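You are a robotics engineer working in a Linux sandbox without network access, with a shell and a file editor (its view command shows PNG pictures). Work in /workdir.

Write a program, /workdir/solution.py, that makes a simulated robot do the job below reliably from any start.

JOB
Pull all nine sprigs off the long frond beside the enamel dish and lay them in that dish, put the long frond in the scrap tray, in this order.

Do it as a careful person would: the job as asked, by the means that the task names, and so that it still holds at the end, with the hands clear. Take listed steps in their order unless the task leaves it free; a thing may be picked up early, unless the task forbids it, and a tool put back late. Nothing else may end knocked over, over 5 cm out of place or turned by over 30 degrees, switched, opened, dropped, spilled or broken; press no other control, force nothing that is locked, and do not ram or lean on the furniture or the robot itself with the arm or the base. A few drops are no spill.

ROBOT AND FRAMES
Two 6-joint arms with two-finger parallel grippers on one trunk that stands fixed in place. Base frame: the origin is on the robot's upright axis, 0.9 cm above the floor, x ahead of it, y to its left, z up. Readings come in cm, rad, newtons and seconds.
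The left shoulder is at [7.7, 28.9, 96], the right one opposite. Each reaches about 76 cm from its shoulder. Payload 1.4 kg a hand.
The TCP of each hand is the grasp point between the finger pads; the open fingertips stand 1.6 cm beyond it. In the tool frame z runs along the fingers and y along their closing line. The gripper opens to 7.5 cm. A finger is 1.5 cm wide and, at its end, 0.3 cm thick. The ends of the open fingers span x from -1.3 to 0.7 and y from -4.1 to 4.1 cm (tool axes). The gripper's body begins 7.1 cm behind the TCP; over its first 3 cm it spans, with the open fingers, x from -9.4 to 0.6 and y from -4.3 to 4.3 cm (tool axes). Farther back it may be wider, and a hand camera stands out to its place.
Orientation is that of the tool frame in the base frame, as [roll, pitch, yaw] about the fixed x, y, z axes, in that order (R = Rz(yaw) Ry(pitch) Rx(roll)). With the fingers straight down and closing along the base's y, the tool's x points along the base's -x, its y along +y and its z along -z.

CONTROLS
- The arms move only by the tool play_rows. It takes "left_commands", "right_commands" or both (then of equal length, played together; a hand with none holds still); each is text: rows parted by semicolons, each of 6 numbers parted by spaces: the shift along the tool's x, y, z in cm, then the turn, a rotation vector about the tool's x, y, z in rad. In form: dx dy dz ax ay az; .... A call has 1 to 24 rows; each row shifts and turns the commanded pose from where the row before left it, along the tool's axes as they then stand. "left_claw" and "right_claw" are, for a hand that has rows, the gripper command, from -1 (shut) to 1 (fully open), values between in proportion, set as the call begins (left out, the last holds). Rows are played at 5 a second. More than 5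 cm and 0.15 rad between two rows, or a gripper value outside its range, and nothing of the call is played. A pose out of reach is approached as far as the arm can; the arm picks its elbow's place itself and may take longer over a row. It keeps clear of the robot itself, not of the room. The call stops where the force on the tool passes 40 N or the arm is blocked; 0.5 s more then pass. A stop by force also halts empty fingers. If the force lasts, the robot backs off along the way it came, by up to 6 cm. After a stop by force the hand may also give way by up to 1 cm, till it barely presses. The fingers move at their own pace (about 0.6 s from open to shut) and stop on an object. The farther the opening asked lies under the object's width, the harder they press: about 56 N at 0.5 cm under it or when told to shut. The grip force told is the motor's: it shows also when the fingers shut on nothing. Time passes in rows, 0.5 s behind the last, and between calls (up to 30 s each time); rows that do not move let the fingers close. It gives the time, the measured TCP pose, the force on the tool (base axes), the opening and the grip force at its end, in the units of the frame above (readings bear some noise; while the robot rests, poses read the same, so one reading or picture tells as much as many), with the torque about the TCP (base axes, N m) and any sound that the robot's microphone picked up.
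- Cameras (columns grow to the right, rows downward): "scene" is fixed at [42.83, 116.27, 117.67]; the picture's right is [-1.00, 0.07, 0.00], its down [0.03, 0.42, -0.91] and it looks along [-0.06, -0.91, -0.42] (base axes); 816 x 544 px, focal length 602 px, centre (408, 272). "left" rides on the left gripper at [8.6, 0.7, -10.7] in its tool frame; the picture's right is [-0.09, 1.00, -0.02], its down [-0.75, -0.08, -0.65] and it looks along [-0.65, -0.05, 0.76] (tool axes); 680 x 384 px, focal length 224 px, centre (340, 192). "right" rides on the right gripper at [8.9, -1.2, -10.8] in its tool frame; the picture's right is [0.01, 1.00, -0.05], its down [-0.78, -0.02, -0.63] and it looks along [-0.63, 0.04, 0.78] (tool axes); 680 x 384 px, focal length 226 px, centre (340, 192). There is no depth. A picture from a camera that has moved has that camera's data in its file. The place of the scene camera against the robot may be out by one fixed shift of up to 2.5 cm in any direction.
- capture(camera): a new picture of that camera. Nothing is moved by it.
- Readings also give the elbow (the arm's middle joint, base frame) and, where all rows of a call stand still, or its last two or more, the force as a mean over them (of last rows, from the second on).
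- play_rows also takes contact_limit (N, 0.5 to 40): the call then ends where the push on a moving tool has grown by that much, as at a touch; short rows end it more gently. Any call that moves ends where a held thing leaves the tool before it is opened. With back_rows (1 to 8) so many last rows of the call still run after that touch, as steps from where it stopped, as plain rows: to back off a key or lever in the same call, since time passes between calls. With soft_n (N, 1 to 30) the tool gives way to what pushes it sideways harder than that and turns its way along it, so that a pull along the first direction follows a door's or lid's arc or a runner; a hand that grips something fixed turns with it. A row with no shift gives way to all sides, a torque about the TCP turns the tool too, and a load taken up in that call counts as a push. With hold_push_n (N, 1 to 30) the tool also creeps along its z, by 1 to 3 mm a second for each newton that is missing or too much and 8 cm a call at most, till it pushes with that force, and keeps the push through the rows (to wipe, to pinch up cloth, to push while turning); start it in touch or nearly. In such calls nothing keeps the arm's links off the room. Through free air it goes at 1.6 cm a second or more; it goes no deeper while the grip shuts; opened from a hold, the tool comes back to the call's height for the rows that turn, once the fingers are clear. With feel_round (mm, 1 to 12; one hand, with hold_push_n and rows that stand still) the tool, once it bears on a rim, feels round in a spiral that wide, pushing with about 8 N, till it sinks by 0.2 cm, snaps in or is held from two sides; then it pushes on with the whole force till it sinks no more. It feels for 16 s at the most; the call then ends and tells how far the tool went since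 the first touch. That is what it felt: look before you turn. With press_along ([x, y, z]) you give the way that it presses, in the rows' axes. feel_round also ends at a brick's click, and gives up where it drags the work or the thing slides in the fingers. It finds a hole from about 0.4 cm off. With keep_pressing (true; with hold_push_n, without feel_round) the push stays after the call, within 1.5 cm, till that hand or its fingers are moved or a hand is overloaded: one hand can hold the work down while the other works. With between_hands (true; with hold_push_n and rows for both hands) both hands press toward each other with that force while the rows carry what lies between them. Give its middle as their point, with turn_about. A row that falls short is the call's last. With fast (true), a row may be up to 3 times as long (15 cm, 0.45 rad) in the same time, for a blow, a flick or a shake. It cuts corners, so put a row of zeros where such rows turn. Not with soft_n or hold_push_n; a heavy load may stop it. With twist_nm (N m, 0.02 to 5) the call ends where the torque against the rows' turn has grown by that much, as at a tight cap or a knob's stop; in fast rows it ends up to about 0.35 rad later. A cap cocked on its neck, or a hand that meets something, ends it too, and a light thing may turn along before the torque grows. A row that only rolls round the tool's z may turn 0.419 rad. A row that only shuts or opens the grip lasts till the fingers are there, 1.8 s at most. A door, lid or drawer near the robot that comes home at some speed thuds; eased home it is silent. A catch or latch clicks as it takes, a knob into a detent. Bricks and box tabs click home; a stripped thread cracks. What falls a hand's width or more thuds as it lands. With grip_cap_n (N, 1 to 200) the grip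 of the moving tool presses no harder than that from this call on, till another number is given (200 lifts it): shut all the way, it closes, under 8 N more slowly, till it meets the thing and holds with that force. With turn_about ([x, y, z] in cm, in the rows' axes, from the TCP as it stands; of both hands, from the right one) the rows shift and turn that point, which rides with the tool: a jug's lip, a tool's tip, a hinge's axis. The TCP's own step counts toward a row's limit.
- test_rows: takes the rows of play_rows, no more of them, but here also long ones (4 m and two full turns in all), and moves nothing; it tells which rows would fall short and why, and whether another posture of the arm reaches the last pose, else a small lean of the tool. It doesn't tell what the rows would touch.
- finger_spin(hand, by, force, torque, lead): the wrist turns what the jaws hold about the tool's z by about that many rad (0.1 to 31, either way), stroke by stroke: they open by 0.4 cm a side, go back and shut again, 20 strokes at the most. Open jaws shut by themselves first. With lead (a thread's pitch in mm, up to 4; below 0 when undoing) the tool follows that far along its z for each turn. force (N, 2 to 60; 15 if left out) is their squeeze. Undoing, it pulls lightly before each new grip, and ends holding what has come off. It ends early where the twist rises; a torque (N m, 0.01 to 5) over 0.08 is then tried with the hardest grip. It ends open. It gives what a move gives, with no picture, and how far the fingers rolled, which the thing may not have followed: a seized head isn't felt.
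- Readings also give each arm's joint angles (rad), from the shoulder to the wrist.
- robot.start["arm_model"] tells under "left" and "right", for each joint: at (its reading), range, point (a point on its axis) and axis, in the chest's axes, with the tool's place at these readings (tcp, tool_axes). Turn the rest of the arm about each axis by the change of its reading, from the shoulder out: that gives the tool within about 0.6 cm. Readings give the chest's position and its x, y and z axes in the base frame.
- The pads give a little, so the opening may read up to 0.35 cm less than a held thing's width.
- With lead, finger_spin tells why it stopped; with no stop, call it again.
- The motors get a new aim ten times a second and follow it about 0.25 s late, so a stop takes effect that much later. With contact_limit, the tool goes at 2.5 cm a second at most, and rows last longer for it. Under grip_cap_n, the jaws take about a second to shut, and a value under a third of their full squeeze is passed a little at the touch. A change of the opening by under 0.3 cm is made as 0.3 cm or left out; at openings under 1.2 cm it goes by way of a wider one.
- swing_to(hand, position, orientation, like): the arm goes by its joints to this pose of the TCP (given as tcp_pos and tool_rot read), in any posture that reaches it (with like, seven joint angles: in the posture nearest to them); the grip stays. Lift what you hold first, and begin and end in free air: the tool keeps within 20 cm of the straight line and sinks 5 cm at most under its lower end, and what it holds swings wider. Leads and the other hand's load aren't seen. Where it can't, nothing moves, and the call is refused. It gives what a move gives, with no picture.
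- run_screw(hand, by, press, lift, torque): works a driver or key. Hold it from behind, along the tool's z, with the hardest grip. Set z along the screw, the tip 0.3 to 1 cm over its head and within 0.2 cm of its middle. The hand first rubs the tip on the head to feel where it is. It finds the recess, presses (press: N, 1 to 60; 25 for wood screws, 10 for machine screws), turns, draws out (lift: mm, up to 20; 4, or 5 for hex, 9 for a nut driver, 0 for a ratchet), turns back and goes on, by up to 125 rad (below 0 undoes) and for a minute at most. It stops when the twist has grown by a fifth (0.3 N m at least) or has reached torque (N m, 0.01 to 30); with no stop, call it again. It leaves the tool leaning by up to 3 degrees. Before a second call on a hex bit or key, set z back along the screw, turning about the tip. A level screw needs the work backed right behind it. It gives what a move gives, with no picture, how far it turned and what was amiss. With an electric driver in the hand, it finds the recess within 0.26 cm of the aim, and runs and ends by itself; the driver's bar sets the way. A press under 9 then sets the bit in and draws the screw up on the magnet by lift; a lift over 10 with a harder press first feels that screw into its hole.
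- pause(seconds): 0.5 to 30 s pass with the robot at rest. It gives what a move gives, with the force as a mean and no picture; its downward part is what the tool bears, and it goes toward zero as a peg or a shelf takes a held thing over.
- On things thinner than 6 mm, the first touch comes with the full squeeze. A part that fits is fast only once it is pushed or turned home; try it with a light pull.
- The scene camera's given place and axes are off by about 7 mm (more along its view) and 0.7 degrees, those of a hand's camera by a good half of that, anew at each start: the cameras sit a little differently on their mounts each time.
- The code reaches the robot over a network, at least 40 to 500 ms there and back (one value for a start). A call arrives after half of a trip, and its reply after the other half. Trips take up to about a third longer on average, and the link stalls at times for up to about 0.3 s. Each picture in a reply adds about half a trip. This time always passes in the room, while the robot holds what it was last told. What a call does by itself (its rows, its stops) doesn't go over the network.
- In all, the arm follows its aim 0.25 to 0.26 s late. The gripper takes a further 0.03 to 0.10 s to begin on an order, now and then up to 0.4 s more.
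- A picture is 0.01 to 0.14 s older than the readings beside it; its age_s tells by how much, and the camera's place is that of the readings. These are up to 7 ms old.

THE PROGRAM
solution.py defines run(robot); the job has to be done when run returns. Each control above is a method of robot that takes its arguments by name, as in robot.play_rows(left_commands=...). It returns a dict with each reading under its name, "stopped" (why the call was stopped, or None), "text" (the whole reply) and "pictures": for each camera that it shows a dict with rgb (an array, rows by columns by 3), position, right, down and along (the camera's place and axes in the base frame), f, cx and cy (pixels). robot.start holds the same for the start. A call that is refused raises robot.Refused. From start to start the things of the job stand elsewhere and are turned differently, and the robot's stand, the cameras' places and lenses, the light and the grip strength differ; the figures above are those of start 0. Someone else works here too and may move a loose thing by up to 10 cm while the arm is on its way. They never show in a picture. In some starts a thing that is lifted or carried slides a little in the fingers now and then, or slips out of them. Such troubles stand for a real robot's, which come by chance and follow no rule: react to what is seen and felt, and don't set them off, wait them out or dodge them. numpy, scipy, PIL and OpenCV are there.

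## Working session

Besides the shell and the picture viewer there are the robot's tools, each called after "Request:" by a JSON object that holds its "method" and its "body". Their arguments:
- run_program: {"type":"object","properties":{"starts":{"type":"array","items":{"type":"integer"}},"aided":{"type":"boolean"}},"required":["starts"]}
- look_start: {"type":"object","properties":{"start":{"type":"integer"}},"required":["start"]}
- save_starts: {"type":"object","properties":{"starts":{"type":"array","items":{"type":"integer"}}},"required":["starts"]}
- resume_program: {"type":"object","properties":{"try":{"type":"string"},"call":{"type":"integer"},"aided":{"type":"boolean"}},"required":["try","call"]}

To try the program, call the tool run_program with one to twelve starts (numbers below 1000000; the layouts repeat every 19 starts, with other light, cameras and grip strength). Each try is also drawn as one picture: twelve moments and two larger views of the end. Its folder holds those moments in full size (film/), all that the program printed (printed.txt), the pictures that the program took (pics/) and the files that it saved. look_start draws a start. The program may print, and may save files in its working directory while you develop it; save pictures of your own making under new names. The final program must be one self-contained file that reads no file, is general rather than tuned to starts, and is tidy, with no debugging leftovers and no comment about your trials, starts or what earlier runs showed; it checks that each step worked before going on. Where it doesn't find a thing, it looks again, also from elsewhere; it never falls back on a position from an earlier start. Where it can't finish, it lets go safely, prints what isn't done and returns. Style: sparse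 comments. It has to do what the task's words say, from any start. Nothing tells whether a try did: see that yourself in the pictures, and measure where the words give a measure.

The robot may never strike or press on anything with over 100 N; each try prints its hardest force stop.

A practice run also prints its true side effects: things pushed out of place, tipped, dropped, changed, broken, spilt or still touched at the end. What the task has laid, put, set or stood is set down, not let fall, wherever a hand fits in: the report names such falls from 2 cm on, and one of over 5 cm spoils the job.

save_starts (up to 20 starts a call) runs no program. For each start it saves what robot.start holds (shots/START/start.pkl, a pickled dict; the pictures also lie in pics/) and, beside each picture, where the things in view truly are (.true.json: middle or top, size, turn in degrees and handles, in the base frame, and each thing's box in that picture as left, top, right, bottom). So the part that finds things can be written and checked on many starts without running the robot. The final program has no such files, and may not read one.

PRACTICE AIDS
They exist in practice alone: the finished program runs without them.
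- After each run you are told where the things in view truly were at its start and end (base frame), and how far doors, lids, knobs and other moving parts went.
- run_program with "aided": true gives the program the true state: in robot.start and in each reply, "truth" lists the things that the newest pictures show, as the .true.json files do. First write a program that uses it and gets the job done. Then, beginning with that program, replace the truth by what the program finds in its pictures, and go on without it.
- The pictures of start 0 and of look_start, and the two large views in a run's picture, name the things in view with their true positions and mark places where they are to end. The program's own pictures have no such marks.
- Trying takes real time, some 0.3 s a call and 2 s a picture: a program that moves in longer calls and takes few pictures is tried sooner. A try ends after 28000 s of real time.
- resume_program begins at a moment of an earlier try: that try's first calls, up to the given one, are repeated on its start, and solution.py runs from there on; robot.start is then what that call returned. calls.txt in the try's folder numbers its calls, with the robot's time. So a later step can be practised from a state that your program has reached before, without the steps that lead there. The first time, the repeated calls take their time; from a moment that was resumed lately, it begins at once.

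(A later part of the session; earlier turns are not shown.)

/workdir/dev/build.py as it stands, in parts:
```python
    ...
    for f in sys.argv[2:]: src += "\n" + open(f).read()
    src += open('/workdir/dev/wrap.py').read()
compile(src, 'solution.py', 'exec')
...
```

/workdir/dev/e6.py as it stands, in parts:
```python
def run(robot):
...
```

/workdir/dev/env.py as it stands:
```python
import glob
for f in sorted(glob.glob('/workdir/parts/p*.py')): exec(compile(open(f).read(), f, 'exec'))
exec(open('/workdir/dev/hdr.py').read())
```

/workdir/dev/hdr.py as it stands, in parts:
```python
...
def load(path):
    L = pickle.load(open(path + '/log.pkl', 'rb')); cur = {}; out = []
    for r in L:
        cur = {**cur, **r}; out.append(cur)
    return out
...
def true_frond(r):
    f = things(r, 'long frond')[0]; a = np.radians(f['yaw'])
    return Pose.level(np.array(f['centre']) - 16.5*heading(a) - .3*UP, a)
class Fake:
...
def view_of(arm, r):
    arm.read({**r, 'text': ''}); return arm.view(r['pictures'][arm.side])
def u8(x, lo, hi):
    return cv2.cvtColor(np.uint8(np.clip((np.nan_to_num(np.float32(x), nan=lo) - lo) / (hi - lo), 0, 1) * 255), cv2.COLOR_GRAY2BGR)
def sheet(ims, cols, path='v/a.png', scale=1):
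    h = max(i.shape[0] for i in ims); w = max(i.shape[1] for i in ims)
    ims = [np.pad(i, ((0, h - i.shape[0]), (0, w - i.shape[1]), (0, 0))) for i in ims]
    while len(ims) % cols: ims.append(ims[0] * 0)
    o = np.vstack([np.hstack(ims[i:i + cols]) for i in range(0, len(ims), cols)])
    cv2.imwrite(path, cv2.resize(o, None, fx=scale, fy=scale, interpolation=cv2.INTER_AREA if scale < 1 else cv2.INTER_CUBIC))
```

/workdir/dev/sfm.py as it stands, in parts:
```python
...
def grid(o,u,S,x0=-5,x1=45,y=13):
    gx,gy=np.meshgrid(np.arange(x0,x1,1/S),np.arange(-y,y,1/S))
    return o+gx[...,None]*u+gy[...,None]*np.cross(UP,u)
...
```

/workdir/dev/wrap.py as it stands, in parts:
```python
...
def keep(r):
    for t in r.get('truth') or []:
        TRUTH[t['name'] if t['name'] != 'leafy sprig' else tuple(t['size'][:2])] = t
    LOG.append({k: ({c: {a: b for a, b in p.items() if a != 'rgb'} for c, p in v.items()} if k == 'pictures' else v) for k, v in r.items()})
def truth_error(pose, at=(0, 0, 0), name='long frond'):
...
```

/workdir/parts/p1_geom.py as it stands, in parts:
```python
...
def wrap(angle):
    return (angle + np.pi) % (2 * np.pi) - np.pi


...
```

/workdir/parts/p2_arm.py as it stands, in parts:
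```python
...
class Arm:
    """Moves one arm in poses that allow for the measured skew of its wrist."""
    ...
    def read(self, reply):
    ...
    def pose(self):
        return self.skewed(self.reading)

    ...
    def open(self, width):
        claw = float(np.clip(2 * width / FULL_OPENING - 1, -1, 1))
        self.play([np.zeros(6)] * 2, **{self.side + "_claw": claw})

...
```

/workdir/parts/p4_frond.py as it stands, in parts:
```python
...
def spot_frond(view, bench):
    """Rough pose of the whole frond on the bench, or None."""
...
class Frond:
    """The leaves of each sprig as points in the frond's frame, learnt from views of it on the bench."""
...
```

```bash
cd /workdir; for n in 0 4 11 13 18; do echo == $n; cat runs/009_start$n/notes.txt; done; ls runs/009_start0/pics | head -8
```

```text
== 0
[0 0s] start dish ERR [-1.04 -0.74  0.49] yaw 3.7 truetilt 0 (np.int64(102), np.int64(104), np.float64(0.11))
[6 9s]    skew [1.31 3.13 2.05] misses 0.8
[6 9s] dish [-0.4   0.13  0.71] ERR [-0.06 -0.1   0.12] yaw 1.4 truetilt 0
[6 9s]    spot 0.23 [ 60.   -57.5   75.12] 96.0
[6 9s] start frond ERR [  1.18 -10.99   0.12] yaw 4.0 truetilt 0
[8 14s]    spot 0.57 [ 60.   -47.    75.12] 92.0
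[8 14s] frond ERR [ 2.32 -0.41  0.12] yaw 0.0 truetilt 0
[28 38s] shift [ 0.51 -0.21 -0.41]
[28 38s]    BA 829 520 [ 3.58  0.94 -1.87] 2.52
[28 38s]    plane [0.05 0.61] 0.06 148.5
[28 38s]    stem [0.05 2.25 0.3 ] 0.16 0.18
[28 38s] learnt ERR [ 0.08 -0.44  0.19] yaw -0.0 truetilt 0
[28 38s] cpu 20.9
== 4
[0 0s] start dish ERR [ 0.94 -1.1   1.74] yaw -0.5 truetilt 0 (np.int64(68), np.int64(78), np.float64(0.08))
[6 9s]    skew [ 3.12 -1.15 -0.08] misses 0.68
[6 9s] dish [ 0.29 -0.43  0.19] ERR [ 0.07 -0.8   0.66] yaw -0.1 truetilt 0
[6 9s]    spot 0.24 [ 60.   -65.    76.06] 104.0
[6 9s] start frond ERR [ -0.79 -11.19   0.66] yaw 7.0 truetilt 0
[8 14s]    spot 0.48 [ 58.   -56.    76.06] 92.0
[8 14s] frond ERR [ 0.62 -1.71  0.66] yaw -5.0 truetilt 0
[28 38s] shift [-0.13  0.01  0.32]
[28 38s]    BA 674 509 [ 2.45  2.15 -2.14] 1.46
[28 38s]    plane [-0.21 -2.02] -0.17 121.5
[28 38s]    stem [ 1.05 -0.7   0.3 ] 0.14 0.15
[28 38s] learnt ERR [ 0.04 -0.72  0.49] yaw -0.7 truetilt 0
[28 38s] cpu 18.7
== 11
[0 0s] start dish ERR [ 0.42 -0.24  0.9 ] yaw 0.2 truetilt 0 (np.int64(113), np.int64(113), np.float64(0.14))
[6 10s]    skew [ 1.33 -0.84  1.07] misses 0.63
[6 10s] dish [0.01 0.24 0.51] ERR [ 0.05 -0.13  0.04] yaw -0.9 truetilt 0
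[6 10s]    spot 0.28 [ 56.   -22.5   75.94] 108.0
[6 10s] start frond ERR [-4.1   6.59  0.04] yaw -2.0 truetilt 0
[8 16s]    spot 0.43 [ 60.5  -29.    75.94] 112.0
[8 16s] frond ERR [-0.68 -0.3   0.04] yaw 2.0 truetilt 0
[28 45s] shift [-0.44  0.3  -0.16]
[28 45s]    BA 518 392 [ 0.37 -0.    0.67] 0.83
[28 45s]    plane [0.37 1.16] -0.03 109.0
[28 45s]    stem [-0.2  -0.15  0.3 ] 0.2 0.24
[28 45s] learnt ERR [ 0.03 -0.24 -0.02] yaw 0.2 truetilt 0
[28 45s] cpu 18.86
== 13
[0 0s] start dish ERR [ 0.28 -2.64  0.01] yaw -4.5 truetilt 0 (np.int64(113), np.int64(122), np.float64(0.1))
[6 8s]    skew [ 1.76  1.68 -1.25] misses 0.64
[6 8s] dish [ 0.06  0.49 -0.2 ] ERR [-0.05 -0.28 -0.09] yaw -3.3 truetilt 0
[6 8s]    spot 0.38 [ 32.5  -37.5   75.71] 56.0
[6 8s] start frond ERR [-1.27  0.78 -0.09] yaw -6.0 truetilt 0
[8 11s]    spot 0.43 [ 34.5  -38.    75.71] 60.0
[8 11s] frond ERR [-0.25  0.89 -0.09] yaw -2.0 truetilt 0
[28 32s] shift [ 0.56 -0.1  -0.64]
[28 32s]    BA 833 584 [ 0.6  -1.51 -3.55] 1.05
[28 32s]    plane [0.37 0.85] 0.86 95.0
[28 32s]    stem [-1.   -1.05  0.3 ] 0.19 0.25
[28 32s] learnt ERR [-0.38 -0.21  0.74] yaw 0.1 truetilt 0
[28 32s] cpu 22.93
== 18
[0 0s] start dish ERR [-1.22  0.39  0.15] yaw 2.4 truetilt 0 (np.int64(96), np.int64(96), np.float64(0.12))
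[6 9s]    skew [0.38 1.48 1.7 ] misses 0.68
[6 9s] dish [-0.23  0.17  0.45] ERR [ 0.02 -0.02  0.19] yaw 0.6 truetilt 0
[6 9s]    spot 0.21 [ 55.   -47.    75.59] 120.0
[6 9s] start frond ERR [-2.65 -1.01  0.19] yaw 1.0 truetilt 0
[8 14s]    spot 0.4 [ 58.   -46.5   75.59] 120.0
[8 14s] frond ERR [ 0.35 -0.51  0.19] yaw 1.0 truetilt 0
[28 37s] shift [0.08 0.29 0.  ]
[28 37s]    BA 735 564 [1.27 1.61 2.83] 1.39
[28 37s]    plane [-1.07 -0.48] 0.12 168.0
[28 37s]    stem [0.6 0.6 0.3] 0.19 0.21
[28 37s] learnt ERR [-0.11 -0.09  0.36] yaw -0.4 truetilt 0
[28 37s] cpu 19.29
000_left.json
000_left.png
000_right.json
000_right.png
000_scene.json
000_scene.png
002_left.json
002_left.png
```

```bash
cd /workdir && cat >> dev/hdr.py <<'E'
def load2(path):
    L = pickle.load(open(path + '/log.pkl', 'rb'))
    return L
def with_pics(path, i, r):
    r = dict(r); r['pictures'] = {c: {**p, 'rgb': cv2.imread(f'{path}/pics/{i:03d}_{c}.png')[..., ::-1].copy()} for c, p in (r.get('pictures') or {}).items()}
    return r
class Done(BaseException): pass
class Replay:
    class Refused(Exception): pass
    def __init__(s, path, upto=10**9):
        s.path = path; s.L = load2(path); s.i = 0; s.start = with_pics(path, 0, s.L[0]); s.upto = min(upto, len(s.L) - 1)
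    def __getattr__(s, name):
        def call(**kw):
            if s.i >= s.upto: raise Done()
            s.i += 1
            assert s.L[s.i]['call'][0] == name, ('replay diverged', s.i)
            return with_pics(s.path, s.i, s.L[s.i])
        return call
E
cat > dev/t5.py <<'E'
exec(open('dev/env.py').read())
src=open('dev/e6.py').read()+"    return locals()\n"
def truth_error(*a,**k): return ''
def note(*a): pass
exec(src)
ims=[]
for n in sys.argv[1:]:
    v=run(Replay(f'runs/009_start{n}'));F=v['F']
    pickle.dump((F.pose.p,F.pose.R,F.leaves,F.hulls,F.debug,v['R'].camera_shift,v['L'].camera_shift,v['L'].skew,v['rough'].p,v['rough'].R),open(f'v/F{n}.pkl','wb'))
E
cat > dev/t6.py <<'E'
exec(open('dev/env.py').read())
ims=[]
for n in sys.argv[1:]:
    p,R,leaves,hulls,(grid,green,leafy),*_=pickle.load(open(f'v/F{n}.pkl','rb'))
    im=np.where(leafy[...,None],cv2.applyColorMap(np.uint8(grid[...,2]/2.4*255),cv2.COLORMAP_JET),u8(green,-.1,.6))
    for h in hulls: cv2.polylines(im,[np.int32((h-grid[0,0,:2])*14)],True,(255,255,255))
    print(n,' '.join(str(np.r_[(h.max(0)+h.min(0))/2,h.max(0)-h.min(0)].round(1)) for h in hulls[::2]))
    ims.append(im[::-1])
sheet(ims,2,scale=1.3)
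E
(python3 dev/t5.py 0 4 11 & python3 dev/t5.py 13 18; wait); python3 dev/t6.py 0 4 11 13 18
```

```text
[ WARN:0@1.114] global loadsave.cpp:275 findDecoder imread_('runs/009_start0/pics/004_left.png'): can't open/read file: check file path/integrity
Traceback (most recent call last):
  File "/workdir/dev/t5.py", line 8, in <module>
    v=run(Replay(f'runs/009_start{n}'));F=v['F']
  File "<string>", line 11, in run
  File "<string>", line 41, in call
  File "<string>", line 29, in with_pics
TypeError: 'NoneType' object is not subscriptable
[ WARN:0@1.616] global loadsave.cpp:275 findDecoder imread_('runs/009_start13/pics/006_left.png'): can't open/read file: check file path/integrity
Traceback (most recent call last):
  File "/workdir/dev/t5.py", line 8, in <module>
    v=run(Replay(f'runs/009_start{n}'));F=v['F']
  File "<string>", line 11, in run
  File "<string>", line 41, in call
  File "<string>", line 29, in with_pics
TypeError: 'NoneType' object is not subscriptable
Traceback (most recent call last):
  File "/workdir/dev/t6.py", line 4, in <module>
    p,R,leaves,hulls,(grid,green,leafy),*_=pickle.load(open(f'v/F{n}.pkl','rb'))
                                                       ~~~~^^^^^^^^^^^^^^^^^^^^
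FileNotFoundError: [Errno 2] No such file or directory: 'v/F0.pkl'
```

View /workdir/v/a.png

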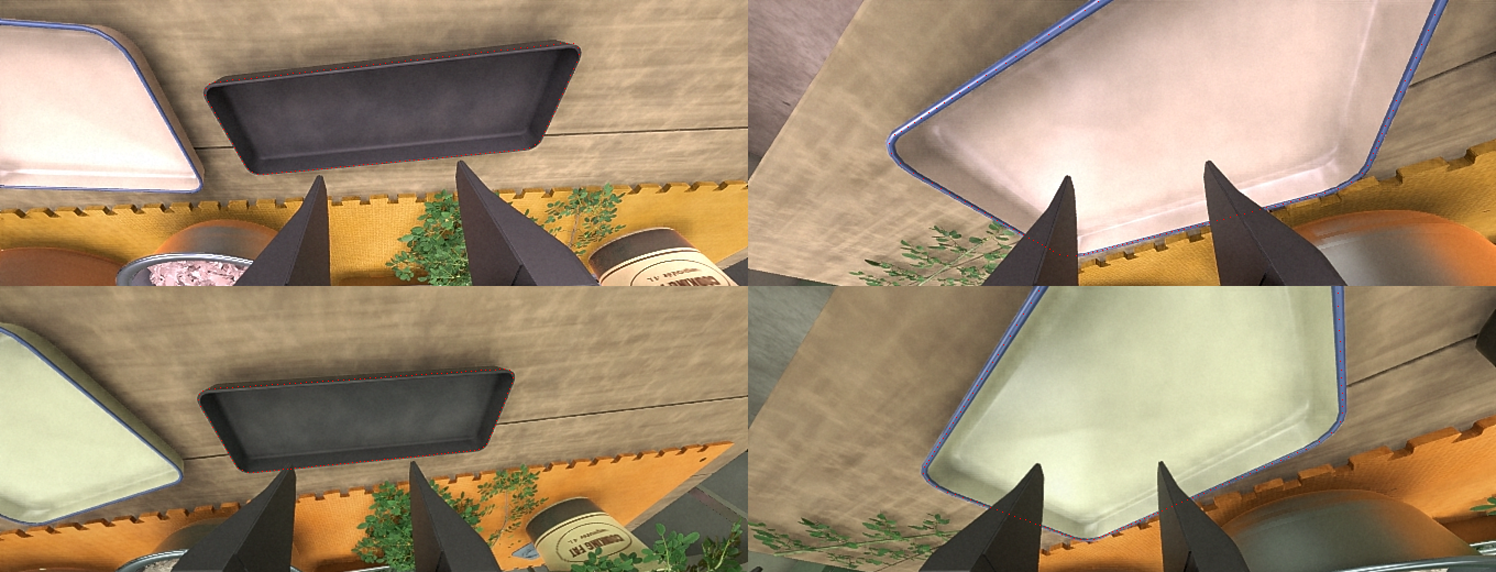

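```bash
cd /workdir && python3 - <<'E'
s=open('dev/wrap.py').read()
s=s.replace("{a: b for a, b in p.items() if a != 'rgb'}","{a: (b if a != 'rgb' or STATE.get('offline') else cv2.imencode('.png', np.asarray(b), [cv2.IMWRITE_PNG_COMPRESSION, 1])[1]) for a, b in p.items()}")
open('dev/wrap.py','w').write(s)
s=open('dev/hdr.py').read()
s=s.replace("cv2.imread(f'{path}/pics/{i:03d}_{c}.png')[..., ::-1].copy()","cv2.imdecode(p['rgb'], 1)")
open('dev/hdr.py','w').write(s)
E
cat > dev/t5.py <<'E'
exec(open('dev/env.py').read())
for n in sys.argv[1:]:
    L=load(f'runs/007_start{n}');a=Arm(Fake(L[0]),'right')
    R=[r for r in L if r['tag'] in('over','survey')];V=[view_of(a,r) for r in R]
    rough=spot_frond(V[0],true_frond(L[0]).p[2]);F=Frond(V[1:],rough)
    pickle.dump((F.pose.p,F.pose.R,F.leaves,F.hulls,F.debug),open(f'v/F{n}.pkl','wb'))
E
(python3 dev/t5.py 4 5 6 & python3 dev/t5.py 11 13; wait) | grep -v spot; python3 dev/t6.py 4 5 6 11 13
```

```text
   BA 172 152 [0.2  0.01 0.46] 0.33
   plane [ 0.51 -0.07] 0.42 24.0
   stem [-0.25  0.45  0.3 ] 0.18 0.21
   BA 280 235 [ 0.36 -1.4  -3.33] 0.45
   plane [ 0.28 -0.71] 0.3 32.5
   stem [-0.7  -0.75  0.3 ] 0.21 0.27
   BA 348 294 [ 2.79  1.78 -1.9 ] 0.35
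   plane [-0.96  0.4 ] 0.71 43.5
   stem [1.05 1.3  0.3 ] 0.14 0.15
   BA 294 244 [ 2.58  0.28 -5.1 ] 0.86
   plane [-0.22  0.78] 0.68 45.5
   stem [-0.9 -0.9  0.3] 0.21 0.27
   BA 345 290 [ 0.97 -0.54  2.85] 0.32
   plane [-0.21  0.09] 0.6 47.0
   stem [-0.75  0.45  0.3 ] 0.17 0.24
4 [ 9.4 -3.9  5.4  7.9] [16.6 -3.1  5.6  6.2] [24.4 -2.8  5.4  5.6] [31.  -3.2  4.4  6.5] [36.8 -0.2  8.2  4.2]
5 [ 9.3 -3.1  4.6  6.1] [17.  -3.2  5.6  6.5] [24.9 -2.8  6.   5.6] [31.5 -3.   5.5  6.1] [36.9 -0.2  8.6  4.3]
6 [ 9.1 -3.1  4.6  6.1] [16.8 -3.2  5.5  6.4] [24.8 -2.9  5.7  5.7] [31.5 -3.6  5.5  7.3] [36.9 -0.1  8.6  4.3]
11 [ 8.9 -3.1  4.4  6.3] [16.4 -3.   5.4  6. ] [24.3 -2.7  5.6  5.4] [30.7 -2.8  4.3  5.6] [36.5  0.1  7.2  3.6]
13 [ 9.  -3.1  4.6  6.1] [16.4 -2.9  5.4  5.7] [24.  -2.6  5.4  5.2] [30.5 -2.6  4.2  5.3] [36.4  0.1  6.9  3.7]
```

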